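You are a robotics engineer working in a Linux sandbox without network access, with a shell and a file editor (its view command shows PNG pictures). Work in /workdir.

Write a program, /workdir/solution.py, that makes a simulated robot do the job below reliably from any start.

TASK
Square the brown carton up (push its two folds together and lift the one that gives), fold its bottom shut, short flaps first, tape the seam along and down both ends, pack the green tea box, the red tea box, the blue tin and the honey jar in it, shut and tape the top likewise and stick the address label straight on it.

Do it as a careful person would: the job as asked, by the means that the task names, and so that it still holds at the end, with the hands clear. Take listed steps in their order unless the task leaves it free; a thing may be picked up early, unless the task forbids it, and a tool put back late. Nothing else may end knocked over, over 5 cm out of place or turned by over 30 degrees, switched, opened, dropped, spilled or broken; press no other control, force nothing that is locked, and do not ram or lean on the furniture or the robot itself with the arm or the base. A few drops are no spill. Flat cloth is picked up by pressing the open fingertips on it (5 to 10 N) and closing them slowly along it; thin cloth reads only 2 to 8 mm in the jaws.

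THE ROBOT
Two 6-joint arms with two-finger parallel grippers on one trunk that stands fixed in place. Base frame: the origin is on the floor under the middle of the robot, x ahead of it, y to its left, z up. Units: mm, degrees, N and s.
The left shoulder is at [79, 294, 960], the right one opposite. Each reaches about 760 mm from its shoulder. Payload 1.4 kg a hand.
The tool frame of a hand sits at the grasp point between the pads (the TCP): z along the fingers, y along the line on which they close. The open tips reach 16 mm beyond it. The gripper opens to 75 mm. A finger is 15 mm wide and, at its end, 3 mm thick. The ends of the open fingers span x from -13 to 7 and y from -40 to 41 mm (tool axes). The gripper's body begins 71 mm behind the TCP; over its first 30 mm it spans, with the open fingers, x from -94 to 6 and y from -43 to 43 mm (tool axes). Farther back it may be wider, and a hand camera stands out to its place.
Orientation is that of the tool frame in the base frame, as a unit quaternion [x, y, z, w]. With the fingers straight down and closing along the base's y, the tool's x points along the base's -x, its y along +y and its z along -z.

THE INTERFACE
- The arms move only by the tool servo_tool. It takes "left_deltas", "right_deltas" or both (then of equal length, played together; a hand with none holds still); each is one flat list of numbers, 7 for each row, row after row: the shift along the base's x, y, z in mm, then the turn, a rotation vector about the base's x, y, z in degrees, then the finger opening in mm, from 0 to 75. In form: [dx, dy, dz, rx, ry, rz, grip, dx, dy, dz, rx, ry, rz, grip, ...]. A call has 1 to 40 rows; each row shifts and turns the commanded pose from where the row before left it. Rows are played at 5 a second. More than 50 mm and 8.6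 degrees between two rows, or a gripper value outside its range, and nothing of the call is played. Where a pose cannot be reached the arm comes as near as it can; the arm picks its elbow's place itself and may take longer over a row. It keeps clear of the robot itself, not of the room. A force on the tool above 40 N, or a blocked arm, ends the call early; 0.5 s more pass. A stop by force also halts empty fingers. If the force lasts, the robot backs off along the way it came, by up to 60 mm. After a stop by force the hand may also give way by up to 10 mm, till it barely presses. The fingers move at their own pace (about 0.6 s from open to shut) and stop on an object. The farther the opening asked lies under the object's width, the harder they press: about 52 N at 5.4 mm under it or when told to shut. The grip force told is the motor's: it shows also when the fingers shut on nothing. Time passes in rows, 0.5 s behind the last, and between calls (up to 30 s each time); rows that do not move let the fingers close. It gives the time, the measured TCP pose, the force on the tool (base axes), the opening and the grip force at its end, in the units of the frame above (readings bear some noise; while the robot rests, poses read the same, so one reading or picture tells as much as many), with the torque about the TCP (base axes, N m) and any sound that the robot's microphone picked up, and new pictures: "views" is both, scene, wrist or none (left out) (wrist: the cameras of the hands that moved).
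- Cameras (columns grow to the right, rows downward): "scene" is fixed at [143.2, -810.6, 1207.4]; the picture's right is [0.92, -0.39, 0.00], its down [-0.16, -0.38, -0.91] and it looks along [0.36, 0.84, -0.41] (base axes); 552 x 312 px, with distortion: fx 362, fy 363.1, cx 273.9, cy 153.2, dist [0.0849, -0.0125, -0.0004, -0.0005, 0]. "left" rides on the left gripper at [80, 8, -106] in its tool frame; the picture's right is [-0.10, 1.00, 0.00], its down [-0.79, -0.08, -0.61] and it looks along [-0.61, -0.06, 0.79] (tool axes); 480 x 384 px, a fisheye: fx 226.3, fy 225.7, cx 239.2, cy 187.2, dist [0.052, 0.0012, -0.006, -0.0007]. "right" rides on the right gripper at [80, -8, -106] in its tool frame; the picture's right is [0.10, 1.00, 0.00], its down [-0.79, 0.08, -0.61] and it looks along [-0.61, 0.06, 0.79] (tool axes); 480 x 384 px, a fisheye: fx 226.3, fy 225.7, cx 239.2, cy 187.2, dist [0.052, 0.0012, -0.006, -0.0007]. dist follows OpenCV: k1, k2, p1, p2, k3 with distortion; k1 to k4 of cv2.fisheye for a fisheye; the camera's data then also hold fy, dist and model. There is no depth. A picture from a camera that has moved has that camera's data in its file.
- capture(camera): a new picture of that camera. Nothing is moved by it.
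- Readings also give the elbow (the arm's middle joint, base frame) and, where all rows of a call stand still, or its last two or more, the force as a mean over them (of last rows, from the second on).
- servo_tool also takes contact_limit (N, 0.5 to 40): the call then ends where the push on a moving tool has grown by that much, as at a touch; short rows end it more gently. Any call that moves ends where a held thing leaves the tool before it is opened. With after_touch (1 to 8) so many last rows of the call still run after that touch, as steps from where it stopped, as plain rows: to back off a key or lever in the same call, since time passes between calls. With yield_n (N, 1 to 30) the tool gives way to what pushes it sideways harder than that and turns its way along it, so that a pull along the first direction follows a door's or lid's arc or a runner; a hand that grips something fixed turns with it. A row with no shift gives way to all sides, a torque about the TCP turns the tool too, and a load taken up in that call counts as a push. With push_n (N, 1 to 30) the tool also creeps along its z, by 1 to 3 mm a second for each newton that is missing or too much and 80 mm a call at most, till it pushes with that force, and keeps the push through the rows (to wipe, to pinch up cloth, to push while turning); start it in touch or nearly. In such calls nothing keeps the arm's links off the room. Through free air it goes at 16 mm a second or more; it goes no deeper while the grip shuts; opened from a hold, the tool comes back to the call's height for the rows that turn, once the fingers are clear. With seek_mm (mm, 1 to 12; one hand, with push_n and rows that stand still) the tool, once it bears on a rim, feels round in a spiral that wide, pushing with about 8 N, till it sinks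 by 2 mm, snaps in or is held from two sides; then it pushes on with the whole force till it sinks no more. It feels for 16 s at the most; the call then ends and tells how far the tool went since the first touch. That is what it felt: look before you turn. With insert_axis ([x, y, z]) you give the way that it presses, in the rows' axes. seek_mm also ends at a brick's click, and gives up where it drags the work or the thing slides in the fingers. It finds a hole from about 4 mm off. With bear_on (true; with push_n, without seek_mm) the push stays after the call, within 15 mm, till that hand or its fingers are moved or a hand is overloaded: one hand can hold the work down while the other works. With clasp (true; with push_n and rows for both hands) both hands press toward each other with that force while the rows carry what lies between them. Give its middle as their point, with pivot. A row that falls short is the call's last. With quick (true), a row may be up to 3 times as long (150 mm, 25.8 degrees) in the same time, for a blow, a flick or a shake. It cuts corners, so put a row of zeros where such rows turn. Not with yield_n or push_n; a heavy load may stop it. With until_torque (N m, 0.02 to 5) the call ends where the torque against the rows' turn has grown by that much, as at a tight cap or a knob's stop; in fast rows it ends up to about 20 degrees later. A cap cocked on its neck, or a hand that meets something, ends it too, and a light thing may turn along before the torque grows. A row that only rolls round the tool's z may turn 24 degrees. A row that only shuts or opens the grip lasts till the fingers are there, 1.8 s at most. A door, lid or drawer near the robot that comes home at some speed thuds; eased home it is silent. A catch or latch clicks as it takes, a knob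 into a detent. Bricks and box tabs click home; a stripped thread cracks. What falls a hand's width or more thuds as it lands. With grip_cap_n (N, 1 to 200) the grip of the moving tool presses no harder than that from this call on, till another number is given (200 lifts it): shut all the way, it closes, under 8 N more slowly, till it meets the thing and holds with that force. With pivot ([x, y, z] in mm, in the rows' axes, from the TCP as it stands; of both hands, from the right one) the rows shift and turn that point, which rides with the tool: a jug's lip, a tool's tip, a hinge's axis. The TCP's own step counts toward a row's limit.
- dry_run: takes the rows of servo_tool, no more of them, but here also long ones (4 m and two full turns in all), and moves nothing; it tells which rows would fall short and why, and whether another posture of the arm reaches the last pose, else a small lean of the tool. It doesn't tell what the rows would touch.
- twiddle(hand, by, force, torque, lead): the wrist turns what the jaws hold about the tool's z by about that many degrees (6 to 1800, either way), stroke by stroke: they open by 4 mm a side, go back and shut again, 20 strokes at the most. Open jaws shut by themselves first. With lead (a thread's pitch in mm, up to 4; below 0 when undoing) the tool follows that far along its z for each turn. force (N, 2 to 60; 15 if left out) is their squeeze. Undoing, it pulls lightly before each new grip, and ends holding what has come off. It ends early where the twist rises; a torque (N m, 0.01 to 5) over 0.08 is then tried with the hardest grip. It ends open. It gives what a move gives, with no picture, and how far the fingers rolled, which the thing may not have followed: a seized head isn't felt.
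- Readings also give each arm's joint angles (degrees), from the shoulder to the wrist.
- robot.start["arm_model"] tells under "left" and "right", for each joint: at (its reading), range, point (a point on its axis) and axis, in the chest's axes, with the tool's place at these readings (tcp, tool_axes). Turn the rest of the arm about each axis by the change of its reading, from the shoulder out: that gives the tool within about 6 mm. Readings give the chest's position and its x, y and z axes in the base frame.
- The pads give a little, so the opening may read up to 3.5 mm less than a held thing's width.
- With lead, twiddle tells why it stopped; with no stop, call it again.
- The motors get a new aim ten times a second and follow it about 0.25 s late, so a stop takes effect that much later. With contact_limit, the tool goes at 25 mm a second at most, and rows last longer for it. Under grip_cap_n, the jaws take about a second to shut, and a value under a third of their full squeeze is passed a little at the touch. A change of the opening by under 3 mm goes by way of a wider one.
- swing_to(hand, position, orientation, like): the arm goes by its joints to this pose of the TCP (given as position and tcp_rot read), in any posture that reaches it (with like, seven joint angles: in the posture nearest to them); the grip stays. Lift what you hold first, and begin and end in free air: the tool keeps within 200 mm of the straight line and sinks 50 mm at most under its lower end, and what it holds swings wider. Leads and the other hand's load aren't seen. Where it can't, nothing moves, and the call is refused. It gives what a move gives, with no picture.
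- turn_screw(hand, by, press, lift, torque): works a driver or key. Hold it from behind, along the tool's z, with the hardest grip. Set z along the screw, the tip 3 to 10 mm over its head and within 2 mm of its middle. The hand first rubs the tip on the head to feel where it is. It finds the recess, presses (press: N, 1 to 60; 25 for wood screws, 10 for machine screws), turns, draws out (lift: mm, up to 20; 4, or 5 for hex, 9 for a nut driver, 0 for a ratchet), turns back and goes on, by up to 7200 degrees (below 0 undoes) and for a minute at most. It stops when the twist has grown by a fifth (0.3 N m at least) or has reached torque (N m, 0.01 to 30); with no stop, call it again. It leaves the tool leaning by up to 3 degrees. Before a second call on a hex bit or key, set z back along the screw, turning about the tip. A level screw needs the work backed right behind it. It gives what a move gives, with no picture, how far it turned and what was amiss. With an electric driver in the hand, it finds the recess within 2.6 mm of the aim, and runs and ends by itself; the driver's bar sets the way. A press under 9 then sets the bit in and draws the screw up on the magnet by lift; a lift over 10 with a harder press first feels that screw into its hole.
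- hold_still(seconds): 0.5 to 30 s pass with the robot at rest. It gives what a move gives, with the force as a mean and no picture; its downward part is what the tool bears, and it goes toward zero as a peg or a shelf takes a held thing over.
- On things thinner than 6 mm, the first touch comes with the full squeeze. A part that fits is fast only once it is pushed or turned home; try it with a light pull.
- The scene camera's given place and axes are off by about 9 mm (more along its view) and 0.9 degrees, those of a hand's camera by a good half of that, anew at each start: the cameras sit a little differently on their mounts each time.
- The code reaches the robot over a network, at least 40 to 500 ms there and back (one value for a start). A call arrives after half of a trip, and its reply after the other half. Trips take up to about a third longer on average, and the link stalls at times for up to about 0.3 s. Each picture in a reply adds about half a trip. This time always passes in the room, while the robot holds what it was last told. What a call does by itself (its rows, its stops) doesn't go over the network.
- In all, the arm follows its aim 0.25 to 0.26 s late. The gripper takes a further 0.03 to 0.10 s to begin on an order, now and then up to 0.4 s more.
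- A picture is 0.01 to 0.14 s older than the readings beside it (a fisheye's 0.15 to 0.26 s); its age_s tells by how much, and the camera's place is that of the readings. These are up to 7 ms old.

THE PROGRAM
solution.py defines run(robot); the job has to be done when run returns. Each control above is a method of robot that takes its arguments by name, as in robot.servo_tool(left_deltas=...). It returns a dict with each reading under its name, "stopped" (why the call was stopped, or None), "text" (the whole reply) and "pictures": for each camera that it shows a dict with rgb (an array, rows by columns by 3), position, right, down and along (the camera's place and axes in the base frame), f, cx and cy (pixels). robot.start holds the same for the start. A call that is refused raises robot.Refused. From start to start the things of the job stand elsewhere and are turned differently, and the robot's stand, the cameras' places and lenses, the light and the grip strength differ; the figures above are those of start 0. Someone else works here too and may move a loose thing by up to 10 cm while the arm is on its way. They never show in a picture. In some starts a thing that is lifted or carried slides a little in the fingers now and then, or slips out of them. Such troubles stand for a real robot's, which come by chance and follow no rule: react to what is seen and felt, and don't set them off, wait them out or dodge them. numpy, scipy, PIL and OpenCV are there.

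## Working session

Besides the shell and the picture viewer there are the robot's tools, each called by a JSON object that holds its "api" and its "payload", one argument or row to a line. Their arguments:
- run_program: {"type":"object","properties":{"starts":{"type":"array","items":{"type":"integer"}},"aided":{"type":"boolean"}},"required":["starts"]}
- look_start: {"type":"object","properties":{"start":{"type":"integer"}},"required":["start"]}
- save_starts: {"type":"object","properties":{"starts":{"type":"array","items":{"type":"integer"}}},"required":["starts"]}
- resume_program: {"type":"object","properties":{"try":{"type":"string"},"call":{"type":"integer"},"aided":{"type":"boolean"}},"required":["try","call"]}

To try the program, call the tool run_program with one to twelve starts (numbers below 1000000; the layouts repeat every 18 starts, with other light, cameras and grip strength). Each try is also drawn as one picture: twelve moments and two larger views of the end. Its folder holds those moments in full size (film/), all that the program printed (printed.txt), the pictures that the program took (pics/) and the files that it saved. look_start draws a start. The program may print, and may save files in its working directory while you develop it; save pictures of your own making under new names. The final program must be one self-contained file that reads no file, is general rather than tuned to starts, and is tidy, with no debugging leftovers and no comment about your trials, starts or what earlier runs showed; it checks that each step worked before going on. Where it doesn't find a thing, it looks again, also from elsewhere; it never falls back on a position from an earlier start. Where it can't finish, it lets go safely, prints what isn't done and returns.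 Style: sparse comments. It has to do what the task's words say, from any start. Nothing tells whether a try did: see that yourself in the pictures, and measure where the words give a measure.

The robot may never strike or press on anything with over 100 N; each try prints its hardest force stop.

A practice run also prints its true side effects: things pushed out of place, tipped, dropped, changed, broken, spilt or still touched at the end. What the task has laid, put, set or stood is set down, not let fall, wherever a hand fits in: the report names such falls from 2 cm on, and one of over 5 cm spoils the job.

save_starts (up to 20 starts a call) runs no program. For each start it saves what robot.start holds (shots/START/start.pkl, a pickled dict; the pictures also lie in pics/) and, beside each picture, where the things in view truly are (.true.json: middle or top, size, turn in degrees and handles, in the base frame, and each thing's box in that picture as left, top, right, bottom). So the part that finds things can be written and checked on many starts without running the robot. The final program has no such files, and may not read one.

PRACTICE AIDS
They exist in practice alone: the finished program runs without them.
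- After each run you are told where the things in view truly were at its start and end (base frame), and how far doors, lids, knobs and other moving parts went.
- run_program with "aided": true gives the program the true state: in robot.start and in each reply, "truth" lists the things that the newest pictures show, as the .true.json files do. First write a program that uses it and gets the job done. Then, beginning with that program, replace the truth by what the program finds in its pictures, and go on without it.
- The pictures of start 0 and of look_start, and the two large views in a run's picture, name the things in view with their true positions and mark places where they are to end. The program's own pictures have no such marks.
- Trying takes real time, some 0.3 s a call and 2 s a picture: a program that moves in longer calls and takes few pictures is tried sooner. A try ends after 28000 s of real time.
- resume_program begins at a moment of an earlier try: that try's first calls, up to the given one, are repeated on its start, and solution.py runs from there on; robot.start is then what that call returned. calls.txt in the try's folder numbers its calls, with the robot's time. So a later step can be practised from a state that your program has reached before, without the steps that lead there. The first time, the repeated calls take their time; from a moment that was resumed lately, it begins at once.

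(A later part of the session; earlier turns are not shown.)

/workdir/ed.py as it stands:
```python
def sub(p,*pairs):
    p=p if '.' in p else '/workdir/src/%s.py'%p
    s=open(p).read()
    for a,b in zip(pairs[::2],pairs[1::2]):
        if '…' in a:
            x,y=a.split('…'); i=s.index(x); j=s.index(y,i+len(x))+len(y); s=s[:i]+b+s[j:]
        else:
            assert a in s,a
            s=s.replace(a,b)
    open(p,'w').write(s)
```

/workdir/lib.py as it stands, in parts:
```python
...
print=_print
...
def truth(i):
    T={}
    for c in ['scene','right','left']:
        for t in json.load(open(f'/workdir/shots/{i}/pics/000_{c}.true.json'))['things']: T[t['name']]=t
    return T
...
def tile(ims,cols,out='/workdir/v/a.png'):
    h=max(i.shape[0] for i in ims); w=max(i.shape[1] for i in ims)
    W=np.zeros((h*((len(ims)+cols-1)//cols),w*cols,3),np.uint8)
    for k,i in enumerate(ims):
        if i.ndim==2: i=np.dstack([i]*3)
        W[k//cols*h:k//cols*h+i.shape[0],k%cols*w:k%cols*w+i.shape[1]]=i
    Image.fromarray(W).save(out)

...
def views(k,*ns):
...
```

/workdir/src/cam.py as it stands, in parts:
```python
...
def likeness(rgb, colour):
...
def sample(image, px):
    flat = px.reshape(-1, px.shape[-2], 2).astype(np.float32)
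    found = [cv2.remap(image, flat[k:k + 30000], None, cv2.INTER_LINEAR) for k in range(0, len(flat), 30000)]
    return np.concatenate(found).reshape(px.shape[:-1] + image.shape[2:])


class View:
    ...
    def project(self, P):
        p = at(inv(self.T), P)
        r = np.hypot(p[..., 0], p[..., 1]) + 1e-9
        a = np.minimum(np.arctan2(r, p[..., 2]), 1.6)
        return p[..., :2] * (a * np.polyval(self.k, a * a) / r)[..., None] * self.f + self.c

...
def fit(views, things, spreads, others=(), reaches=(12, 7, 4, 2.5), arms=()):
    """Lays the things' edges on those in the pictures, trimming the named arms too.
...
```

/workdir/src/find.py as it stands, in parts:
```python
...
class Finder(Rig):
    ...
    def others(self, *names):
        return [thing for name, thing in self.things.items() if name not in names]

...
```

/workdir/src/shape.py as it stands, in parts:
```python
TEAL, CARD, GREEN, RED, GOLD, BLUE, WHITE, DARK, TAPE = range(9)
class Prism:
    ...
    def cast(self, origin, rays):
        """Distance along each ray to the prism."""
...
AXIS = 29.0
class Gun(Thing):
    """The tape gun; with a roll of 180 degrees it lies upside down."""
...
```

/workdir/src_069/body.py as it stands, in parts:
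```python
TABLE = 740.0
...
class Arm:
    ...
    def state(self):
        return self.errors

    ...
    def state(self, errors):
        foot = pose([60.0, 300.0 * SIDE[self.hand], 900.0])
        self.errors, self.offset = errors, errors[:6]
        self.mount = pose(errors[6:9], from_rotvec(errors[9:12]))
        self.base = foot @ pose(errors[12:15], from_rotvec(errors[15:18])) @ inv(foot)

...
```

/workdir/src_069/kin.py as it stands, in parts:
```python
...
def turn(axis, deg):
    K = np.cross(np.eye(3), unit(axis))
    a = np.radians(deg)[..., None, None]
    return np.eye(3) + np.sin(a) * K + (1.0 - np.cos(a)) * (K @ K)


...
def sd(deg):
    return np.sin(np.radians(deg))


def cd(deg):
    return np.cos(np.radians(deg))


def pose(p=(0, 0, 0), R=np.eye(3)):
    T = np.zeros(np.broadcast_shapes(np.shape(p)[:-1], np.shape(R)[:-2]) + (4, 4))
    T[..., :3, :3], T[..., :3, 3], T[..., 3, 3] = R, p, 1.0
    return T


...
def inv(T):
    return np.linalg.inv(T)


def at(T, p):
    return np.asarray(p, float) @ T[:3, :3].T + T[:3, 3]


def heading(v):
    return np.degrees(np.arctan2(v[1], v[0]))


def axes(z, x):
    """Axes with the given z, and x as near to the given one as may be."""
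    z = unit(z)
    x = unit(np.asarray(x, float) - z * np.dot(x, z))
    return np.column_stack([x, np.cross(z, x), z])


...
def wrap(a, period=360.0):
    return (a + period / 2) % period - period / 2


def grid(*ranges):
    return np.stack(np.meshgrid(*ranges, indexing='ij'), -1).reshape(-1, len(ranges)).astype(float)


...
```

View /workdir/v/a.png

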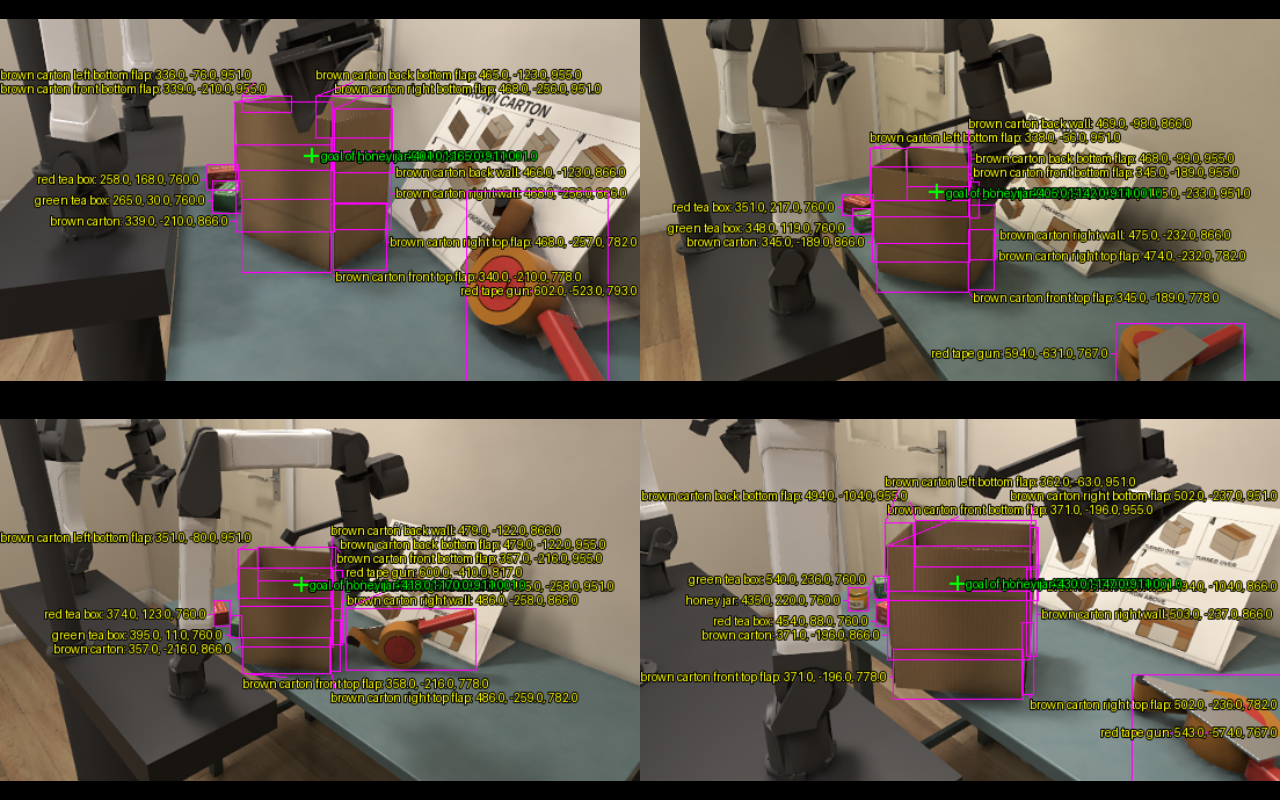

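```bash
cd /workdir && cat src/cam.py; sed -n 1,50p src/shape.py
```

```text
CARD_RGB = np.array([160.0, 127.0, 89.0])
FINGER_RGB = np.array([1.083, 1.0, 0.9])
COLOURS = {  # hue, its half range, least and most saturation, least and most brightness
    TEAL: (180, 60, 0.025, 0.3, 45, 210),
    CARD: (-57, 13, 0.27, 0.56, 28, 300),
    GREEN: (-135, 27, 0.13, 2.0, 20, 300),
    RED: (-8, 22, 0.22, 2.0, 30, 300),
    GOLD: (-84, 19, 0.2, 2.0, 85, 300),
    BLUE: (125, 28, 0.17, 2.0, 12, 150),
    WHITE: (0, 999, -1.0, 0.17, 165, 300),
    DARK: (0, 999, -1.0, 0.12, 1, 88),
    TAPE: (-63, 14, 0.55, 2.0, 35, 300),
}


def likeness(rgb, colour):
    hue, half, pale, deep, dim, bright = COLOURS[colour]
    r, g, b = np.moveaxis(np.log(rgb + 10.0), -1, 0)
    tint, depth, light = heading([r - g, b - g]), np.hypot(r - g, b - g), np.log(rgb.max(-1) + 1.0)
    inside = np.min([(half - np.abs(wrap(tint - hue))) / 8.0, (depth - pale) / 0.05, (deep - depth) / 0.05,
                     (light - np.log(dim)) / 0.25, (np.log(bright) - light) / 0.25], 0)
    glare = 0.6 * (rgb.min(-1) > 190) * (colour in (GREEN, RED, GOLD))
    return np.maximum(np.clip(0.5 + inside, 0, 1), glare).astype(np.float32)


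def sample(image, px):
    flat = px.reshape(-1, px.shape[-2], 2).astype(np.float32)
    found = [cv2.remap(image, flat[k:k + 30000], None, cv2.INTER_LINEAR) for k in range(0, len(flat), 30000)]
    return np.concatenate(found).reshape(px.shape[:-1] + image.shape[2:])


class View:
    """A picture from a hand's fisheye; clear marks where it shows something other than the robot."""

    def __init__(self, pic, arm, q, balls, radii):
        self.arm, self.q = arm, q
        self.raw = cv2.GaussianBlur(np.asarray(pic['rgb'], np.float32), (0, 0), 0.6)
        self.f = np.array([pic['f'], pic['fy']], float)
        self.c = np.array([pic['cx'], pic['cy']], float)
        self.k = np.r_[pic['dist'][::-1], 1.0]
        R = Rot.from_matrix(np.column_stack([pic['right'], pic['down'], pic['along']])).as_matrix()
        self.lens = inv(chain(arm.hand, q)[0]) @ pose(pic['position'], R)
        self.T = self.place()
        rows, columns = self.raw.shape[:2]
        px = np.stack(np.meshgrid(np.arange(1.5, columns, 4), np.arange(1.5, rows, 4)), -1)
        way = balls - self.T[:3, 3]
        far = np.linalg.norm(way, axis=1)
        seen = far > radii + 45.0
        hidden = (self.rays(px) @ way[seen].T > np.sqrt(far[seen] ** 2 - (radii[seen] + 7.0) ** 2)).any(-1)
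        clear = ~hidden & (np.linalg.norm(px - self.c, axis=-1) < 1.08 * self.f[0]) & (px[..., 1] < 0.72 * rows)
        clear = cv2.erode(clear.astype(np.float32), None, borderValue=0)
        self.clear = cv2.resize(clear, (columns, rows), interpolation=cv2.INTER_NEAREST)

    def place(self):
        return self.arm.tool(self.q) @ self.lens @ self.arm.mount

    @property
    def rgb(self):
        return self.raw * self.arm.gain

    def project(self, P):
        p = at(inv(self.T), P)
        r = np.hypot(p[..., 0], p[..., 1]) + 1e-9
        a = np.minimum(np.arctan2(r, p[..., 2]), 1.6)
        return p[..., :2] * (a * np.polyval(self.k, a * a) / r)[..., None] * self.f + self.c

    def colours(self, P):
        """Those of the points that are in clear sight."""
        px = self.project(P)
        return sample(self.rgb, px)[sample(self.clear, px) > 0.9] + 1.0

    def rays(self, px):
        d = (px - self.c) / self.f
        a = bent = np.linalg.norm(d, axis=-1, keepdims=True) + 1e-9
        for _ in range(6):
            a = bent / np.polyval(self.k, a * a)
        return np.concatenate([d / bent * np.sin(a), np.cos(a)], -1) @ self.T[:3, :3].T

    def rims(self, parts, others, inset):
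        """Unhidden points on the rims of the faces turned to the camera, with the directions out of and along
        the rim, their parts and colours, and whether the same colour lies behind them."""
        eye, found = self.T[:3, 3], [np.zeros((0, 11))]
        for k, (T, prism) in enumerate(parts):
            facing = unit(at(inv(T), eye) - prism.corners.mean(0))[2]
            if prism.colour is not None and abs(facing) > 0.2:
                P = at(T, prism.rim + Z * (prism.high if facing > 0 else prism.low))
                out = prism.out @ T[:3, :3].T
                found.append(np.column_stack([P, out, np.cross(T[:3, 2], out), np.full((len(P), 2), (k, prism.colour))]))
        P, out, along, tags = np.split(np.vstack(found), [3, 6, 9], 1)
        part, colour = tags.T.astype(int)
        rays = P + np.array([0.0, -inset, inset])[:, None, None] * out - eye
        far = np.linalg.norm(rays, axis=-1)
        depth = np.array([prism.cast(at(inv(T), eye), rays / far[..., None] @ T[:3, :3]) for T, prism in [*parts, *others]])
        met = np.array([prism.colour for _, prism in [*parts, *others]])[depth.argmin(0)]
        behind, own = depth.min(0) - far, depth.argmin(0) == part
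        alike = np.isfinite(behind[2]) & (met[2] == colour) & ~own[2]
        keep = (behind[0] > -1.5) & own[1] & (behind[2] > np.where(alike, 8.0, -12.0))
        return [a[keep] for a in (P, out, along, part, colour, alike)]

    def edges(self, parts, others, reach):
        """For rim points of the parts, the edge that the picture shows within reach pixels."""
        rims = self.rims(parts, others, 3.0)
        shown = sample(self.clear, self.project(rims[0])) > 0.9 if len(rims[0]) else []
        P, out, along, part, colour, alike = [a[shown] for a in rims]
        px = self.project(P)
        normal = (self.project(P + along) - px)[:, ::-1] * [1, -1]
        normal *= np.sign(((self.project(P + out) - px) * normal).sum(1))[:, None] / (np.hypot(*normal.T)[:, None] + 1e-9)
        if not len(P):
            return P, px, normal, part, np.zeros(0, bool)
        s = np.arange(-reach - 4.0, reach + 4.1, 0.5)
        rgb = sample(self.rgb, px[:, None] + s[:, None] * normal[:, None])
        slope = gaussian_filter1d(rgb, 1.6, axis=1, order=1)
        slope = np.linalg.norm(slope - 0.6 * slope.mean(-1, keepdims=True), axis=-1)
        like = np.zeros(slope.shape)
        for c in np.unique(colour):
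            like[colour == c] = gaussian_filter1d(likeness(rgb[colour == c], c), 2.0, axis=1)
        score = np.sqrt(slope) * np.roll(like, 5, 1) * (1.0 - np.where(alike, 0.2, 0.8)[:, None] * np.roll(like, -6, 1))
        score *= (slope >= np.roll(slope, 1, 1)) & (slope > np.roll(slope, -1, 1)) & (np.abs(s) <= reach)
        i, k = np.arange(len(P)), (score * (1.0 - 0.5 * (s / reach) ** 2)).argmax(1).clip(1, len(s) - 2)
        a, b, c = slope[i, k - 1], slope[i, k], slope[i, k + 1]
        off = s[k] + 0.25 * np.clip((a - c) / (a - 2 * b + c - 1e-6), -1, 1)
        return P, px + off[:, None] * normal, normal, part, (score[i, k] > 0.6) & (b > 1.8)


def motions(frames, count, step=0.05):
    """How frames move in the base frame with each of count numbers."""
    back = inv(frames(np.zeros(count)))
    return np.array([(frames(step * e) @ back - np.eye(4))[..., :3, :] / step for e in np.eye(count)])


def fit(views, things, spreads, others=(), reaches=(12, 7, 4, 2.5), arms=()):
    """Lays the things' edges on those in the pictures, trimming the named arms too.

    Returns for each thing the share and the number of its rim points in sight that then lie on an edge.
    """
    owners = [*things, *arms]
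    spreads = [np.array(s, float) for s in spreads] + [DOUBT] * len(arms)
    free = [np.flatnonzero(s) for s in spreads]
    ends = np.cumsum([0] + [len(f) for f in free])
    means = [t.state.copy() for t in things] + [USUAL] * len(arms)
    x = np.concatenate([((o.state - m)[f] / s[f]) for o, m, s, f in zip(owners, means, spreads, free)])
    hiding = [part for thing in others for part in thing.parts()]

    def nudged(n, d=0.0):
        state = means[n].copy()
        state[free[n]] += (x[ends[n]:ends[n + 1]] + d) * spreads[n][free[n]]
        owners[n].state = state
        return owners[n]

    for reach in reaches:
        moves = [motions(lambda d: np.array([T for T, _ in nudged(n, d).parts()]), len(free[n]), 0.01) for n in range(len(things))]
        lists = [nudged(n).parts() for n in range(len(things))]
        first = np.cumsum([0] + [len(parts) for parts in lists])
        rows, misses, whose, good = [], [], [], []
        for view in views:
            P, found, normal, part, ok = view.edges(sum(lists, []), hiding, reach)
            px = view.project(P)
            slope = ((view.project(P + np.eye(3)[:, None]) - px) * normal).sum(-1).T
            P = np.column_stack([P, np.ones(len(P))])
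            J, owner = np.zeros((len(P), len(x))), np.searchsorted(first, part, 'right') - 1
            for n, move in enumerate(moves):
                m = owner == n
                J[m, ends[n]:ends[n + 1]] = np.einsum('pa,jpab,pb->pj', slope[m], move[:, part[m] - first[n]], P[m])
            if view.arm in arms:
                n = owners.index(view.arm)
                move = motions(lambda d: nudged(n, d) and view.place(), len(free[n]), 0.01)
                J[:, ends[n]:ends[n + 1]] = -np.einsum('pa,jab,pb->pj', slope, move, P)
                nudged(n)
            rows.append(J), misses.append(((px - found) * normal).sum(1)), whose.append(owner), good.append(ok)
        J, miss, whose, good = map(np.concatenate, (rows, misses, whose, good))
        step = np.zeros(len(x))
        for scale in np.geomspace(reach, 0.25 * reach, 6):
            weight = good / (1.0 + ((miss + J @ step) / scale) ** 2) / (1.0 + 0.25 * reach) ** 2
            step = -np.linalg.solve((J.T * weight) @ J + np.eye(len(x)), (J.T * weight) @ miss + x)
        x += step
        for n in range(len(owners)):
            nudged(n)
        for view in views:
            view.T = view.place()
    close = good & (np.abs(miss + J @ step) < 1.6)
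    return [(close[whose == n].sum() / ((whose == n).sum() + 3.0), close[whose == n].sum()) for n in range(len(things))]


def read_flaps(views, carton):
    """Resets the flaps whose fluted edges show elsewhere than thought, and tells whether there were any."""
    angles, before = np.arange(-20.0, 80.0, 0.75), carton.state.copy()
    for k in range(4):
        xs = np.arange(-1.0, 1.0, 0.01) * ((WIDTH, LENGTH)[k % 2] / 2 - 6)
        P, ripple = np.array([at(carton.T @ carton.hinge(k, a), grid(xs, [0], [FLAP])) for a in angles]), 0.0
        for view in views:
            px = view.project(P)
            grey = np.log(sample(view.raw, px).sum(-1) + 30.0)
            wave = np.clip(grey - gaussian_filter1d(grey, 4.0), -0.1, 0.1) * sample(view.clear, px) * np.exp(2j * np.pi * xs / FLUTE)
            ripple += gaussian_filter1d(np.abs(gaussian_filter1d(wave, 20 / (xs[1] - xs[0]), mode='constant')).mean(1), 1.5)
        if ripple.max() > max(0.025, 1.5 * ripple[np.abs(angles - np.clip(before[5 + k], -20, 80)) < 5.0].max()):
            carton.state[5 + k] = angles[ripple.argmax()]
    return np.any(carton.state != before)


def search(views, thing, xs, ys, turns, inset, taken):
    """Shifts and turns the thing to where its colours best fill its outline, and tells how well they do."""
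    shifts = grid(xs, ys, [0.0], turns)
    centre, parts = thing.state[:3], thing.parts()
    total, count = np.zeros(len(shifts)), np.zeros(len(shifts))
    for view in views:
        P, out, _, _, colour, alike = view.rims(parts, (), inset)
        P, out, colour = [a[~alike][::1 + (~alike).sum() // 50] for a in (P, out, colour)]
        for c in np.unique(colour):
            probes = np.vstack([P[colour == c] + s * inset * out[colour == c] for s in (-1, 1)]) - centre
            image = np.dstack([cv2.GaussianBlur(likeness(view.rgb, c), (0, 0), 1.5), view.clear])
            seen = np.concatenate([sample(image, view.project(probes @ turn(Z, -s[:, 3]) + (centre + s[:, :3])[:, None]))
                                   for s in np.array_split(shifts, 1 + len(shifts) // 4000)])
            inner, outer = np.split(seen, 2, 1)
            weight = inner[..., 1] * outer[..., 1] / len(P)
            total += (weight * inner[..., 0] * (1.0 - 0.8 * outer[..., 0])).sum(1)
            count += weight.sum(1)
    score = total / (count + 0.25 + 0.05 * len(views))
    for spot in taken:
        score *= np.linalg.norm(centre[:2] + shifts[:, :2] - spot, axis=1) > 40.0
    thing.state = thing.state + np.pad(shifts[score.argmax()], (0, len(thing.state) - 4))
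    return score.max()


TEAL, CARD, GREEN, RED, GOLD, BLUE, WHITE, DARK, TAPE = range(9)


class Prism:
    """A convex prism along its own z; colour is that of its ends, or None where they are not looked for."""

    def __init__(self, outline, low, high, colour):
        p = np.array(outline, float)
        along = np.roll(p, -1, 0) - p
        size = np.linalg.norm(along, axis=1)
        out = np.column_stack([along[:, 1], -along[:, 0], 0 * size]) / size[:, None]
        self.low, self.high, self.colour = low, high, colour
        self.corners = np.vstack([np.column_stack([p, z + 0 * size]) for z in (low, high)])
        self.normals = np.vstack([out, -Z, Z])
        self.levels = (self.corners @ self.normals.T).max(0)
        spots = [(k, (i + 0.5) / n) for k, n in enumerate(np.ceil(size / 14.0).astype(int)) for i in range(n)]
        self.rim = np.array([(*(p[k] + t * along[k]), 0.0) for k, t in spots])
        self.out = out[[k for k, _ in spots]]

    def box(self, T):
        frame, half = box(T, self.corners.min(0), self.corners.max(0))
        return frame, half[len(self.corners) > 10:]

    def cast(self, origin, rays):
        """Distance along each ray to the prism."""
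        slope = rays @ self.normals.T
        slope[np.abs(slope) < 1e-9] = 1e-9
        t = (self.levels - self.normals @ origin) / slope
        near, far = np.where(slope < 0, t, -np.inf).max(-1), np.where(slope > 0, t, np.inf).min(-1)
        return np.where((near < far) & (near > 0), near, np.inf)


def slab(lo, hi, colour=None):
    return Prism([(lo[0], lo[1]), (hi[0], lo[1]), (hi[0], hi[1]), (lo[0], hi[1])], lo[2], hi[2], colour)


def drum(centre, radius, low, high, colour=None):
    a = np.arange(0, 360, 20)
    return Prism(centre + radius / cd(10) * np.column_stack([cd(a), sd(a)]), low, high, colour)


GOODS = ('green tea box', 'red tea box', 'blue tin', 'honey jar')
SHAPES = {
    'green tea box': [slab((-42.5, -26, 0), (42.5, 26, 40), GREEN)],
    'red tea box': [slab((-42.5, -26, 0), (42.5, 26, 40), RED)],
    'blue tin': [drum((0, 0), 28.5, 0, 39.5, GOLD)],
    'honey jar': [drum((0, 0), 23, 0, 30), drum((0, 0), 21.5, 30, 40.5, GOLD)],
    'label feeder': [slab((-60, -49, 0), (60, 59.5, 73.5), DARK), slab((-38.5, -83.3, 74.5), (38.5, 32, 75), WHITE)],
```

```bash
cd /workdir && cat src/find.py
```

```text
PARK = np.array([-25.0, 5.0, 85.0, 75.0, 90.0, 0.0])
UNSEEN = [STAND, MAST, box(np.eye(4), [0, -2000, 0], [2000, 2000, 830]),
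          box(pose([500, -280, TABLE], turn(Y, 36)), [0, -330, 0], [100, 330, 340])]
OVERVIEW = {'left': [(600, 30), (600, 230), (450, 340), (310, 230), (330, 30)], 'right': [(470, -620), (620, -300), (400, -200)]}
GAUGING = {  # postures that tell the joints' errors apart while the middle of the table is in view
    'left': [(49, 40, 68, 71, 77, -85), (46, 43, 75, 44, 47, -98), (26, 38, 124, -51, 16, -101), (19, 25, 146, -69, 22, -100),
             (23, -12, 139, -10, 47, -68), (50, 2, 132, -17, 84, 7), (20, 25, 142, -53, 42, 96), (52, 14, 126, -25, 71, 84),
             (48, 61, 41, 58, 84, 44), (10, 50, 69, 74, 53, 14)],
    'right': [(37, 49, 73, 79, 139, 11), (35, 45, 63, 78, 97, 53), (36, 10, 132, 2, 134, 99), (51, 5, 145, -2, 147, -9),
              (41, 4, 141, 35, 118, -101), (-18, 47, 58, 78, 60, -88), (-32, -3, 140, 9, 30, -97), (-49, 28, 124, 66, 25, -33),
              (-26, -23, 121, 70, 32, 3), (-37, 39, 90, 80, 67, -20)]}
WHERE = {  # the hand that sees it best, the middle and half range of x, y and heading, and the search's grain
    'carton': ('right', (430, -240, -90), (230, 230, 45), 20),
    'leaflet': ('right', (630, -260, -90), (190, 230, 20), 16),
    'tape gun': ('right', (510, -570, 10), (270, 230, 60), 11),
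    'label feeder': ('left', (590, 90, -90), (280, 280, 50), 14),
    'green tea box': ('left', (480, 120, 0), (320, 330, 90), 13),
    'red tea box': ('left', (480, 120, 0), (320, 330, 90), 13),
    'blue tin': ('left', (480, 120, 0), (320, 330, 0), 5),
    'honey jar': ('left', (480, 120, 0), (320, 330, 0), 5),
}


def slack(thing):
    return [15.0, 15.0, 0.0, 6.0 * (thing.name not in GOODS[2:])]


def tint(views):
    """Sets each camera's gains roughly by the colour of its own fingers."""
    P = grid((-35, -25, -15), (-37, 37), (-60, -50, -40))
    for arm in {view.arm for view in views}:
        rgb = np.vstack([sample(v.raw, v.project(at(arm.tool(v.q), P))) for v in views if v.arm is arm]).mean(0)
        arm.gain = np.float32(FINGER_RGB * rgb[1] / rgb)


def balance(views, carton):
    """Sets each camera's gains by the colour of the flat carton."""
    P = at(carton.T, grid(range(-140, 141, 20), [4], range(-80, 81, 20)))
    for arm in {view.arm for view in views}:
        rgb = np.vstack([view.colours(P) for view in views if view.arm is arm])
        if len(rgb) > 30:
            arm.gain = np.float32(arm.gain * CARD_RGB / np.median(rgb, 0))


def table_edge(views, boxes):
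    """The x from which on the bare places have the table's colour."""
    xs = np.arange(100.0, 520.0, 4.0)
    P, like, seen = grid(xs, range(-600, 301, 10), [TABLE]).reshape(len(xs), -1, 3), 0.0, 0.0
    for view in views:
        px = view.project(P)
        weight = sample(view.clear, px) * (gaps(P, boxes) > 25.0)
        like = like + (weight * likeness(sample(view.rgb, px), TEAL)).sum(1)
        seen = seen + weight.sum(1)
    return xs[np.argmin(np.cumsum(like - 0.3 * seen))]


class Finder(Rig):
    """Keeps track of the things on the table."""

    def __init__(self, robot):
        super().__init__(robot)
        self.things, self.edge, self.idle = {}, None, {}

    @property
    def carton(self):
        return self.things['carton']

    def others(self, *names):
        return [thing for name, thing in self.things.items() if name not in names]

    def boxes(self, *without):
        if self.edge is None:
            return UNSEEN
        return [STAND, MAST] + [TOP] * ('table' not in without) + [b for thing in self.others(*without) for b in thing.boxes()]

    def park(self, *hands):
        for h in hands:
            if np.abs(self.aim[h] - PARK).max() > 0.1:
                self.travel(h, PARK)

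    def travel(self, h, goal, grip=None, **options):
        """Moves the other hand out of the way first, if it is idle and in the way."""
        goal, rest = goal if np.ndim(goal) == 1 else self.reach(h, goal), other(h)
        if self.aim[rest] is self.idle.get(rest):
            if self.arm[h].clearance(np.linspace(self.aim[h], goal, 12)[4:], 75.0, [], other=self.shape(rest)).min() < 4.0:
                self.idle = {}
                self.park(rest)
        super().travel(h, goal, grip, **options)

    def view(self, h):
        shapes = [self.shape(hand) for hand in HANDS]
        return View(self.now['pictures'][h], self.arm[h], self.q[h], *map(np.concatenate, zip(*shapes)))

    def look(self, h, target, distance=280.0, towards=Z):
        self.travel(h, self.vantage(h, target, distance, towards))
        self.jaws(h, 75.0, views='wrist')
        self.idle[h] = self.aim[h]
        return self.view(h)

    def locate(self, views, thing, ranges, grain):
        """Searches round where the thing is thought to be, coarsely and then finely."""
        size = max(np.linalg.norm(at(T, prism.corners)[:, :2] - thing.state[:2], axis=1).max() for T, prism in thing.parts())
        steps = np.array([grain, grain, np.degrees(1.5 * grain / size)])
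        taken = [t.state[:2] for t in self.others(thing.name) if t.name in GOODS and thing.name in GOODS]
        for fineness in (1.0, 0.4):
            tried = [np.linspace(-r, r, 1 + 2 * int(np.ceil(r / s / fineness))) for r, s in zip(ranges, steps)]
            score = search(views, thing, *tried, max(4.0, 0.8 * fineness * grain), taken)
            ranges = np.minimum(ranges, 1.6 * steps)
        return score

    def find(self, name, views):
        """Searches the thing's whole part of the table, with more pictures from other sides if need be."""
        h, (x, y, yaw), ranges, grain = WHERE[name]
        views = [view for view in views if view.arm.hand == h or name in ('carton', 'leaflet')]
        for side in (None, -0.5 * X + 0.4 * Y, -0.5 * X - 0.4 * Y):
            if side is not None:
                self.park(other(h))
                views = [self.look(h, [*spot, TABLE], 330.0, Z + side) for spot in OVERVIEW[h]]
            thing = Carton(x, y, yaw) if name == 'carton' else Gun(x, y, yaw) if name == 'tape gun' else Thing(name, [x, y, TABLE, yaw])
            if views and self.locate(views, thing, ranges, grain) > (0.38 if name in GOODS else 0.24):
                self.things[name] = thing
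                return thing
        raise Failed(f'the {name} is not to be seen')

    def match(self, views, guesses, spread, enough):
        """The first of the guesses that can be fitted to the pictures, near where it stands or else farther off."""
        name, tried = guesses[0].name, []
        grain, turns = (WHERE[name][3], WHERE[name][2][2]) if name in WHERE else (12, 45)
        widest = (280, 280, min(3 * turns, 180))
        for ranges in (None, (30, 30, min(turns, 10)), (120, 120, turns), widest):
            for guess in guesses[:1] if ranges is widest else guesses:
                thing = guess.changed(guess.state)
                if ranges:
                    self.locate(views, thing, ranges, grain)
                for _ in range(2):
                    share, count = fit(views, [thing], [spread], self.others(name), (14, 9, 6, 4, 2.5))[0]
                    if name != 'carton' or thing.roll or not read_flaps(views, thing):
                        break
                tried.append((share * (count >= 7), thing))
                if tried[-1][0] > enough + 0.2:
                    return thing
        share, thing = max(tried, key=lambda t: t[0])
        return thing if share > enough else None

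    def review(self, guesses, hands, spread=None, enough=0.4, distance=230.0):
        """Looks at a thing again, from elsewhere if need be, and notes how it stands now."""
        name, centre = guesses[0].name, guesses[0].state[:3]
        for wider, side in ((1.0, -0.2 * X), (1.4, -0.6 * X), (1.4, 0.3 * X)):
            views = []
            for h in sorted(hands, key=lambda h: np.linalg.norm(self.tool(h)[:3, 3] - centre)):
                for lean in ([0.6 * SIDE[h]] if len(hands) > 1 else [0.4, -0.2]):
                    views.append(self.look(h, centre, wider * distance, Z + side + lean * Y))
            thing = self.match(views, guesses, spread or slack(guesses[0]), enough)
            if thing:
                self.things[name] = thing
                return thing
        raise Failed(f'the {name} is not where it should be')

    def unmoved(self, h, name):
        """Looks from where the hand hovers, notes the thing's place and tells whether that is much as before."""
        before = self.things[name]
        self.jaws(h, self.grip[h], views='wrist')
        thing = self.match([self.view(h)], [before], slack(before), 0.4)
        if thing and np.abs(wrap(thing.state - before.state)).max() < 8.0:
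            self.things[name] = thing
            return True
        self.review([thing or before], [h])
        return False

    def survey(self):
        """Finds everything, and gauges both arms on it."""
        high, views, arms = [self.view(h) for h in HANDS], [], list(self.arm.values())
        for h in HANDS:
            self.park(other(h))
            high += [self.look(h, [*spot, TABLE], 330.0) for spot in OVERVIEW[h]]
            for q in GAUGING[h]:
                self.travel(h, np.array(q, float), views='wrist', rest=2, step=40.0)
                views.append(self.view(h))
        views += high
        tint(views)
        carton = self.find('carton', high)
        for used, reaches in ((high, (25, 18, 12, 8)), (views, (20, 14, 9, 6, 4))):
            balance(views, carton)
            fit(used, [carton], [slack(carton)], (), reaches, arms)
        balance(views, carton)
        for name in list(WHERE)[1:]:
            self.find(name, high)
        things, leaflet = self.others('leaflet'), self.things['leaflet']
        if fit(views, things, [slack(t) for t in things], [leaflet], (7, 4, 2.5, 2.5), arms)[0][0] < 0.6:
            raise Failed('the pictures of the carton do not agree')
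        fit(views, [leaflet], [slack(leaflet)], things, (10, 6, 4))
        self.edge = table_edge(high, [b for thing in things for b in thing.boxes()])
```

```bash
cd /workdir && cp -r src src_070 && cat src/dev.py | cut -c1-200; cat go.py; grep -n "\.roll\b" src/tape.py src/pack.py src/job.py | grep -i gun | wc -l; sed -n 1,5p lib.py; grep -n "^def " src/kin.py
```

```text
import pickle, time, glob, os, sys
np.set_printoptions(precision=1, suppress=True, linewidth=200, legacy='1.25')
_print = print
def print(*a):
    with open('out.txt', 'a') as f: _print(' '.join(' '.join(str(x) for x in a).replace('. ', ' ').replace('.]', ']').split()).replace('[ ', '['), file=f)
def short_name(t): return t['name'].replace('brown carton ', '').replace('red tape', 'tape').replace('carton leaflet', 'leaflet').replace('address ', '')
def true_carton(T):
    """Frame with z toward the bottom flaps, y toward the back wall; skew; flap angles (bottom first)."""
    a = [T[k]['now'] if k != 'back wall' else 180 - T[k]['now'] for k in ('left wall', 'right wall', 'back wall') if k in T]
    a = a[0] if a else 90.0
    e = np.array([cd(a), 0, sd(a)]); n = np.array([sd(a), 0, -cd(a)]); o = -75 * e
    side = {'front': (o, -Z, 50.75), 'back': (o + 150 * e, Z, 50.75), 'left': (-110 * X, -n, 47.25), 'right': (110 * X, n, 47.25)}
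    A, B, D, E = [], [], [], []
    for k, (c, out, hv) in side.items():
        name = 'brown carton' if k == 'front' else k + ' wall'
        if name in T: A.append(c + 1.75 * out); B.append(T[name]['centre'])
        if k != 'front' and name in T: D.append(-Y); E.append(T[name]['axis'])
        for end, s in (('top', 1), ('bottom', -1)):
            t = T.get('%s %s flap' % (k, end))
            if t: A.append(c + s * hv * Y + 1.75 * out); B.append(t['pivot']); D.append(np.cross(s * Y, -out)); E.append(t['axis'])
    if len(A) < 2: return None, a
    A, B = np.array(A), np.array(B, float)
    R = Rot.align_vectors(np.vstack([B - B.mean(0), 60 * np.array(E)]), np.vstack([A - A.mean(0), 60 * np.array(D)]))[0].as_matrix()
    return pose(B.mean(0) - R @ A.mean(0), R @ np.column_stack([X, Z, -Y])), a

class Dev:
    SKIP = ('robot', 'now', 'q', 'live', 'dice', 'load')
    def __init__(self, robot, res=None):
        self.truth, self.n, self.live, self.gauge = {}, 0, False, np.eye(4)
        super().__init__(robot)
        if res:
            for d in glob.glob('/workdir/runs/%03d_start*' % res):
                for p in glob.glob(d + '/state*.pkl'):
                    e = pickle.load(open(p, 'rb'))
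                    if all(np.allclose(e['key'][k], robot.start[k], atol=.25) for k in e['key']): break
                else: continue
                break
            else: raise Exception('no state')
            self.restore(e)
        self.live = True
        self.note(self.now)
    def restore(self, e):
        self.__dict__.update({k: v for k, v in e['self'].items() if k not in ('arm', 'things')})
        for h in HANDS: self.arm[h].__dict__.update(e['self']['arm'][h])
        self.things = {}
        for k, d in e['self']['things'].items():
            self.things[k] = Carton(0, 0, 0) if k == 'carton' else Gun(0, 0, 0) if k == 'tape gun' else Thing(k, []); self.things[k].__dict__.update(d)
    def mark(self, tag):
        d = {k: v for k, v in self.__dict__.items() if k not in self.SKIP}
        d.update(arm={h: self.arm[h].__dict__ for h in HANDS}, things={k: t.__dict__ for k, t in self.things.items()}, tag=tag)
        pickle.dump(dict(self=d, now={k: v for k, v in self.now.items() if k != 'pictures'}, key={k: self.now[k] for k in ('left_joint angles', 'right_joint angles')}), open('state%03d_%s.pkl' % (self
        self.show('== %s %s' % (tag, self.carton.state[4:9].round()), [])
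    def take(self, r):
        super().take(r)
        if self.live:
            self.n += 1
            odd = [l[:170] for l in r['text'].split('\n') if l and not l.startswith(('left_', 'right_', 'time_s', 'chest')) and 'joints allow' not in l and 'stops so far' not in l and not l.startswith
            if odd: print('   #%d' % self.n, odd)
            self.note(r)
    def note(self, r):
        for t in r.get('truth', []):
            k = short_name(t); old = self.truth.get(k)
            if k in (*GOODS, 'tape gun', 'label', 'label feeder'):
                h = min(HANDS, key=lambda h: np.linalg.norm(self.tool(h)[:3, 3] - t['centre'])); t = dict(t, inhand=at(inv(self.tool(h)), t['centre']), held=self.arm[h].weight > 0)
                if old and np.linalg.norm(np.subtract(old['centre'], t['centre'])) > 8 and min(np.linalg.norm(x.get('inhand', 0)) for x in (t, old)) > (190 if 'brown' in k else 75): print('   #%d MOVE
                if old and t['held'] and old.get('held') and np.linalg.norm(old['inhand']) < 70 and k in GOODS and np.linalg.norm(t['inhand'] - old['inhand']) > 4.5: print('   #%d SLID' % self.n, k, o
            self.truth[k] = dict(t, n=self.n)
        e = {k: v for k, v in r.items() if k != 'pictures'}
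        with open('log.pkl', 'ab') as f: pickle.dump(dict(e, n=self.n, aim=self.aim, sent=self.sent, tool={h: self.tool(h) for h in HANDS}), f)
    def view(self, h):
        v = super().view(h)
        pickle.dump(dict(v.__dict__, raw=np.asarray(self.now['pictures'][h]['rgb'], np.uint8), clear=v.clear.astype(np.uint8), arm=v.arm.__dict__, truth=self.truth, gauge=self.gauge, things={k: t.__di
        return v
    def survey(self):
        super().survey()
        if self.truth: 
            D = self.carton.T @ inv(true_carton(self.truth)[0]); self.gauge = pose([0, 0, 0], turn(Z, heading(D[:3, 0])))
            self.gauge[:2, 3] = (self.carton.state[:3] - at(self.gauge, true_carton(self.truth)[0][:3, 3]))[:2]
            print('edge', self.edge, 'err', *['%.0f' % self.err(k) for k in list(WHERE)[2:]])
    def err(self, k): return np.hypot(*(at(self.gauge, self.truth[k]['centre']) - self.things[k].state[:3])[:2]) if k in self.truth else -1
    def true(self):
        K, a = true_carton({k: t for k, t in self.truth.items() if t.get('n') == self.n})
        if K is not None:
            K = self.gauge @ K
            if K[:3, 2] @ self.carton.T[:3, 2] < -.5: K = K @ spun(X, 180)
        return K
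    def stance(self, h, marks, grip, *a, **kw):
        S = super().stance(h, marks, grip, *a, **kw); rivals = kw.get('rivals'); boxes = self.boxes(*kw.get('without', ['carton']))
        if S.cost > getattr(self, 'why', 1.5):
            arm = self.arm[h]; s = ''
            for k, (t, (T, F, touched)) in enumerate(zip(np.linspace(-.5, .5, len(marks)), marks)):
                q, m = arm.solve(T @ pose(R=from_rotvec(t * S.spin)) @ S.G); a = q + arm.give(q, F, inv(S.G)[:3, 3]); riv = rivals and rivals[min(k, len(rivals) - 1)]
                mm = np.minimum(np.minimum(a - LOW, HIGH - a) + 2, np.minimum(q - LOW, HIGH - q))
                P = arm.balls(q, grip); gt = (gaps(P, touched) - arm.radii) / arm.room; gt[TIPS] = 9; gb = (gaps(P, boxes) - arm.radii) / arm.room
                v = {'J%d' % (mm.argmin() + 1): min(m, mm.min()) / 9, 'carton%d' % gt.argmin(): gt.min(), 'room%d' % gb.argmin(): gb.min(), 'rival': arm.clearance(q, grip, [], other=riv), 'aimed': arm
                s += ''.join(' %d:%s=%.1f' % (k, n, x) for n, x in v.items() if x < .5)
            S.why = " ".join(sorted({w.split(":")[1].split("=")[0][:4]: w for w in sorted(s.split(), key=lambda w: -float(w.split("=")[1]))}.values()))
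        return S
    def show(self, tag='', hands=HANDS, tips=None, K=None):
        s = '#%d t%.0f %s' % (self.n, self.now['time_s'], tag); C = self.true()
        for h in hands:
            s += ' %s%s' % (h[0], at(inv(K if K is not None else C if C is not None else self.carton.T) @ self.tool(h), (tips or {}).get(h, TIP)).round())
        T = {k: t for k, t in self.truth.items() if t.get('n') == self.n}
        if C is not None: D = inv(self.carton.T) @ C; s += ' dC%s%s' % (D[:3, 3].round(), rotvec(D[:3, :3]).round())
        s += ' ' + ' '.join('%s%.0f' % (''.join(w[0] for w in k.split()[:2]), t['now']) for k, t in sorted(T.items()) if 'now' in t and abs(t['now']) > 1.5 and k not in ('back wall', 'right wall' if '
        a, _, b = s.partition(' dC'); b = b.replace('-0 ', '0 ').replace('-0]', '0]'); print(a + (' dC' + b) * (b != getattr(self, 'said', 0))); self.said = b

def guarded(f):
    def run(robot):
        try: f(robot)
        except Exception as e:
            import traceback
            print('EXC', repr(e)[:200], *['%s:%d' % (t.name, t.lineno) for t in traceback.extract_tb(e.__traceback__)][1:])
    return run

import inspect
_approach = Stance.approach
def approach(S, *a):
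    if hasattr(S, 'why'): print('why', inspect.stack()[1].function, S.hand[0], '%.1f' % S.cost, S.why)
    _approach(S, *a)
Stance.approach = approach


class G(Dev, Job):
    def trouble(self, e):
        import traceback
        print('#%d TROUBLE %s %s' % (self.n, str(e)[:120], ' '.join('%s:%d' % (t.name, t.lineno) for t in traceback.extract_tb(e.__traceback__)[1:])))

@guarded
def run(robot):
    g = G(robot, RES)
    for k, (name, step) in enumerate(g.steps()):
        if k < getattr(g, 'done', 0): continue
        g.attempt(step); g.done = k + 1; g.mark('s%d' % (k + 1))
        if g.done == UPTO: break
6
import json,pickle,glob
for f in ('kin','body','shape','cam','rig','find','carton','tape','pack','job','dev'): exec(compile(open(f'/workdir/src/{f}.py').read(),f'/workdir/src/{f}.py','exec'))
print=_print
np.set_printoptions(precision=1, suppress=True, linewidth=200)
from PIL import Image
14:def unit(v):
19:def turn(axis, deg):
25:def rotvec(R):
29:def from_rotvec(v):
33:def sd(deg):
37:def cd(deg):
41:def pose(p=(0, 0, 0), R=np.eye(3)):
47:def spun(axis, deg):
51:def inv(T):
55:def at(T, p):
59:def heading(v):
63:def axes(z, x):
70:def blend(A, B, t):
74:def wrap(a, period=360.0):
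78:def grid(*ranges):
87:def chain(hand, q):
104:def joints(hand, T):
```

```bash
cd /workdir && python3 - <<'E'
from ed import sub
sub('shape','''    """The tape gun; with a roll…+ 4.0 * self.roll
''','''    """The tape gun, resting on the table; its state goes on with its roll about the handle and its pitch."""

    def __init__(self, x, y, yaw, roll=0.0, pitch=0.0):
        super().__init__('tape gun', [x, y, TABLE, yaw, roll, pitch])
        self.state[2] += TABLE - min(at(T, prism.corners)[:, 2].min() for T, prism in self.parts())

    @property
    def T(self):
        return super().T @ pose(AXIS * Z, turn(Y, self.state[5]) @ turn(X, self.state[4])) @ pose(-AXIS * Z)

    @property
    def place(self):
        return self.state[[0, 1, 3]]

    @property
    def tilt(self):
        return np.degrees(np.arccos(cd(self.state[4]) * cd(self.state[5])))

    def way(self, place):
        return np.array([*place[:2] - self.state[:2], wrap(place[2] - self.state[3])])

    def distance(self, place):
        """How far it is from lying face up at an x, y and heading."""
        return np.linalg.norm(self.way(place) * [1.0, 1.0, 1.5]) + 4.0 * self.tilt
''')
open('src/cam.py','a').write('''

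def coverage(views, centre, colours):
    """A measure of how well a thing near the centre covers the places that show the colours, and no others."""
    layers = []
    for view in views:
        px = view.project(centre + grid(range(-200, 201, 9), range(-200, 201, 9), [0]) @ axes(centre - view.T[:3, 3], X).T)
        px = px[sample(view.clear, px) > 0.9]
        if len(px):
            layers.append((view.T[:3, 3], view.rays(px), [likeness(sample(view.rgb, px), c) for c in colours]))

    def measure(thing):
        both, either, parts = 0.0, 10.0, thing.parts()
        for eye, rays, like in layers:
            depth = np.array([prism.cast(at(inv(T), eye), rays @ T[:3, :3]) for T, prism in parts])
            met = np.array([[prism.colour == c for _, prism in parts] for c in colours])[:, depth.argmin(0)] & np.isfinite(depth.min(0))
            both, either = both + np.minimum(met, like).sum(1), either + np.maximum(met, like).sum(1)
        return np.prod(both / either) ** (1 / len(colours))

    return measure


def carve(views, centre, cores, attitudes):
    """For each attitude, the spot above the table where the cores (points by colour) best show their colours, and how well."""
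    count, size = np.array([125, 125, 56]), 8.0
    cells = grid(*map(range, count))
    P = np.r_[centre[:2], TABLE] + size * (cells - [62, 62, 18])
    like, seen = 0.0, 0.5
    for view in views:
        image = np.dstack([*[likeness(view.rgb, c) * view.clear for c in cores], view.clear])
        shown = sample(image, view.project(P.reshape(count[0], -1, 3))).reshape(len(P), -1).T
        like, seen = like + shown[:-1], seen + shown[-1]
    like, stride = like / seen * (P[:, 2] > TABLE), np.array([count[1] * count[2], count[2], 1])
    spots = np.argsort(like.sum(0) * (np.abs(cells - [62, 62, 25]) <= [42, 42, 5]).all(1))[-1500:]
    for R in attitudes:
        score = np.prod([layer[spots[:, None] + np.rint(core @ R.T / size).astype(int) @ stride].mean(1)
                         for layer, core in zip(like, cores.values())], 0)
        yield score.max(), P[spots[score.argmax()]]
''')
E
cat > t.py <<'E'
from lib import *
import sys
CORES={RED: grid(range(-145,-34,22),[-17.5],[0]), TAPE: np.array([(36+46*cd(a),8+46*sd(a),z) for a in range(0,360,40) for z in (-14,14)])}
ANG=grid(range(-180,180,10),range(-160,181,20),range(-24,25,12))
def gunviews(k,n,m=2):
    vs=[v for v in views(k) if v.n<=n and v.arm.hand=='right'][-m:]
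    return vs
def find(vs,centre):
    t0=time.time()
    found=list(carve(vs,centre,CORES,turn(Z,ANG[:,0])@turn(Y,ANG[:,2])@turn(X,ANG[:,1])))
    sc=np.array([f[0] for f in found]); out=[]
    measure=coverage(vs,found[sc.argmax()][1],(RED,TAPE))
    for roll in range(-160,181,20):
        i=np.argmax(sc*(ANG[:,1]==roll)); g=Gun(*found[i][1][:2],*ANG[i]); g.state[2]=found[i][1][2]-AXIS
        a=measure(g); sh=fit(vs,[g],[[15,15,10,8,12,8]])[0][0]
        out.append((measure(g),a,sh,sc[i],g))
    out.sort(key=lambda o:-o[0]); return out,time.time()-t0
if __name__=='__main__':
  ims=[]
  for s,n0 in [(20,143),(58,141),(26,158),(23,136),(34,145),(24,143),(63,154)]:
    k=(70,s); vs=[v for v in views(k) if v.n>n0+12 and v.arm.hand=='right']; vs=[v for v in views(k) if v.n>n0][2:4] if 0 else vs[:2]
    t=vs[-1].truth['tape gun']; print(s,[v.n for v in vs],t['centre'],t['yaw'],t['tilt'],'guess',vs[0].things['tape gun'].state[:2])
    out,dt=find(vs,vs[0].things['tape gun'].state[:3])
    for o in out[:2]+[o for o in out if abs(wrap(o[4].state[4]-out[0][4].state[4]))>30][:1]: print('   %.2f %.2f %.2f %.2f'%o[:4],o[4].state.round(),'%.0fs'%dt)
    for v in vs:
        im=np.clip(v.rgb,0,255).astype(np.uint8).copy()
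        for T,p in out[0][4].parts(): cv2.polylines(im,[cv2.convexHull(np.int32(v.project(at(T,p.corners))))],1,(0,255,0))
        ims.append(im[:290,40:440])
  tile(ims,4)
E
python3 t.py
```

```text
20 [157, 159] [597.0, -519.0, 793.0] 84.0 54 guess [ 427.1 -508.3]
   0.25 0.27 0.24 0.17 [ 559. -447.  782.   60. -118.   22.] 2s
   0.23 0.23 0.12 0.18 [ 599. -469.  781.   11.  -44.   24.] 2s
   0.23 0.23 0.12 0.18 [ 599. -469.  781.   11.  -44.   24.] 2s
58 [155, 157] [489.0, -497.0, 767.0] 163.0 176 guess [ 410.7 -449.3]
   0.34 0.23 0.48 0.09 [ 509. -486.  727.  162.  167.    2.] 2s
   0.15 0.16 0.05 0.08 [ 465. -427.  743.  139. -121.   -0.] 2s
   0.15 0.16 0.05 0.08 [ 465. -427.  743.  139. -121.   -0.] 2s
26 [172, 174] [634.0, -598.0, 767.0] 138.0 176 guess [ 564.9 -478.5]
   0.60 0.20 0.68 0.12 [ 645. -600.  734.  136. -181.   -4.] 2s
   0.56 0.38 0.62 0.16 [ 646. -599.  731.  136.  174.   -2.] 2s
   0.37 0.22 0.31 0.13 [ 650. -596.  734.  120.   -1.   -4.] 2s
23 [150, 152] [594.0, -631.0, 767.0] -178.0 176 guess [ 474.2 -414.1]
   0.62 0.39 0.53 0.28 [ 579. -637.  737. -178. -178.   -5.] 2s
   0.59 0.44 0.58 0.30 [ 580. -637.  734. -179.  179.   -3.] 2s
   0.43 0.39 0.21 0.32 [ 582. -630.  733.  165.   -5.   -4.] 2s
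34 [159, 161] [600.0, -410.0, 817.0] 123.0 90 guess [ 513.8 -501. ]
   0.37 0.32 0.16 0.31 [ 631. -383.  765.  145. -121.    6.] 2s
   0.29 0.30 0.15 0.27 [ 635. -385.  785.   48.  -30.   24.] 2s
   0.29 0.30 0.15 0.27 [ 635. -385.  785.   48.  -30.   24.] 2s
24 [157, 159] [612.0, -415.0, 769.0] 108.0 0 guess [ 438.6 -409.1]
   0.82 0.56 0.77 0.41 [ 601. -423.  736.  108.   -2.   -1.] 2s
   0.82 0.56 0.75 0.26 [ 600. -423.  737.  109.   -1.   -1.] 2s
   0.47 0.42 0.47 0.30 [ 601. -419.  739.  116.  -50.   -6.] 2s
63 [168, 170] [595.0, -588.0, 792.0] 90.0 51 guess [ 395.1 -548.4]
   0.27 0.25 0.15 0.12 [ 668. -493.  767.   20.   38.   12.] 2s
   0.25 0.25 0.10 0.12 [ 699. -501.  759.   20.   59.   -0.] 2s
   0.24 0.26 0.03 0.16 [ 554. -536.  791.   21.  -80.   24.] 2s
```

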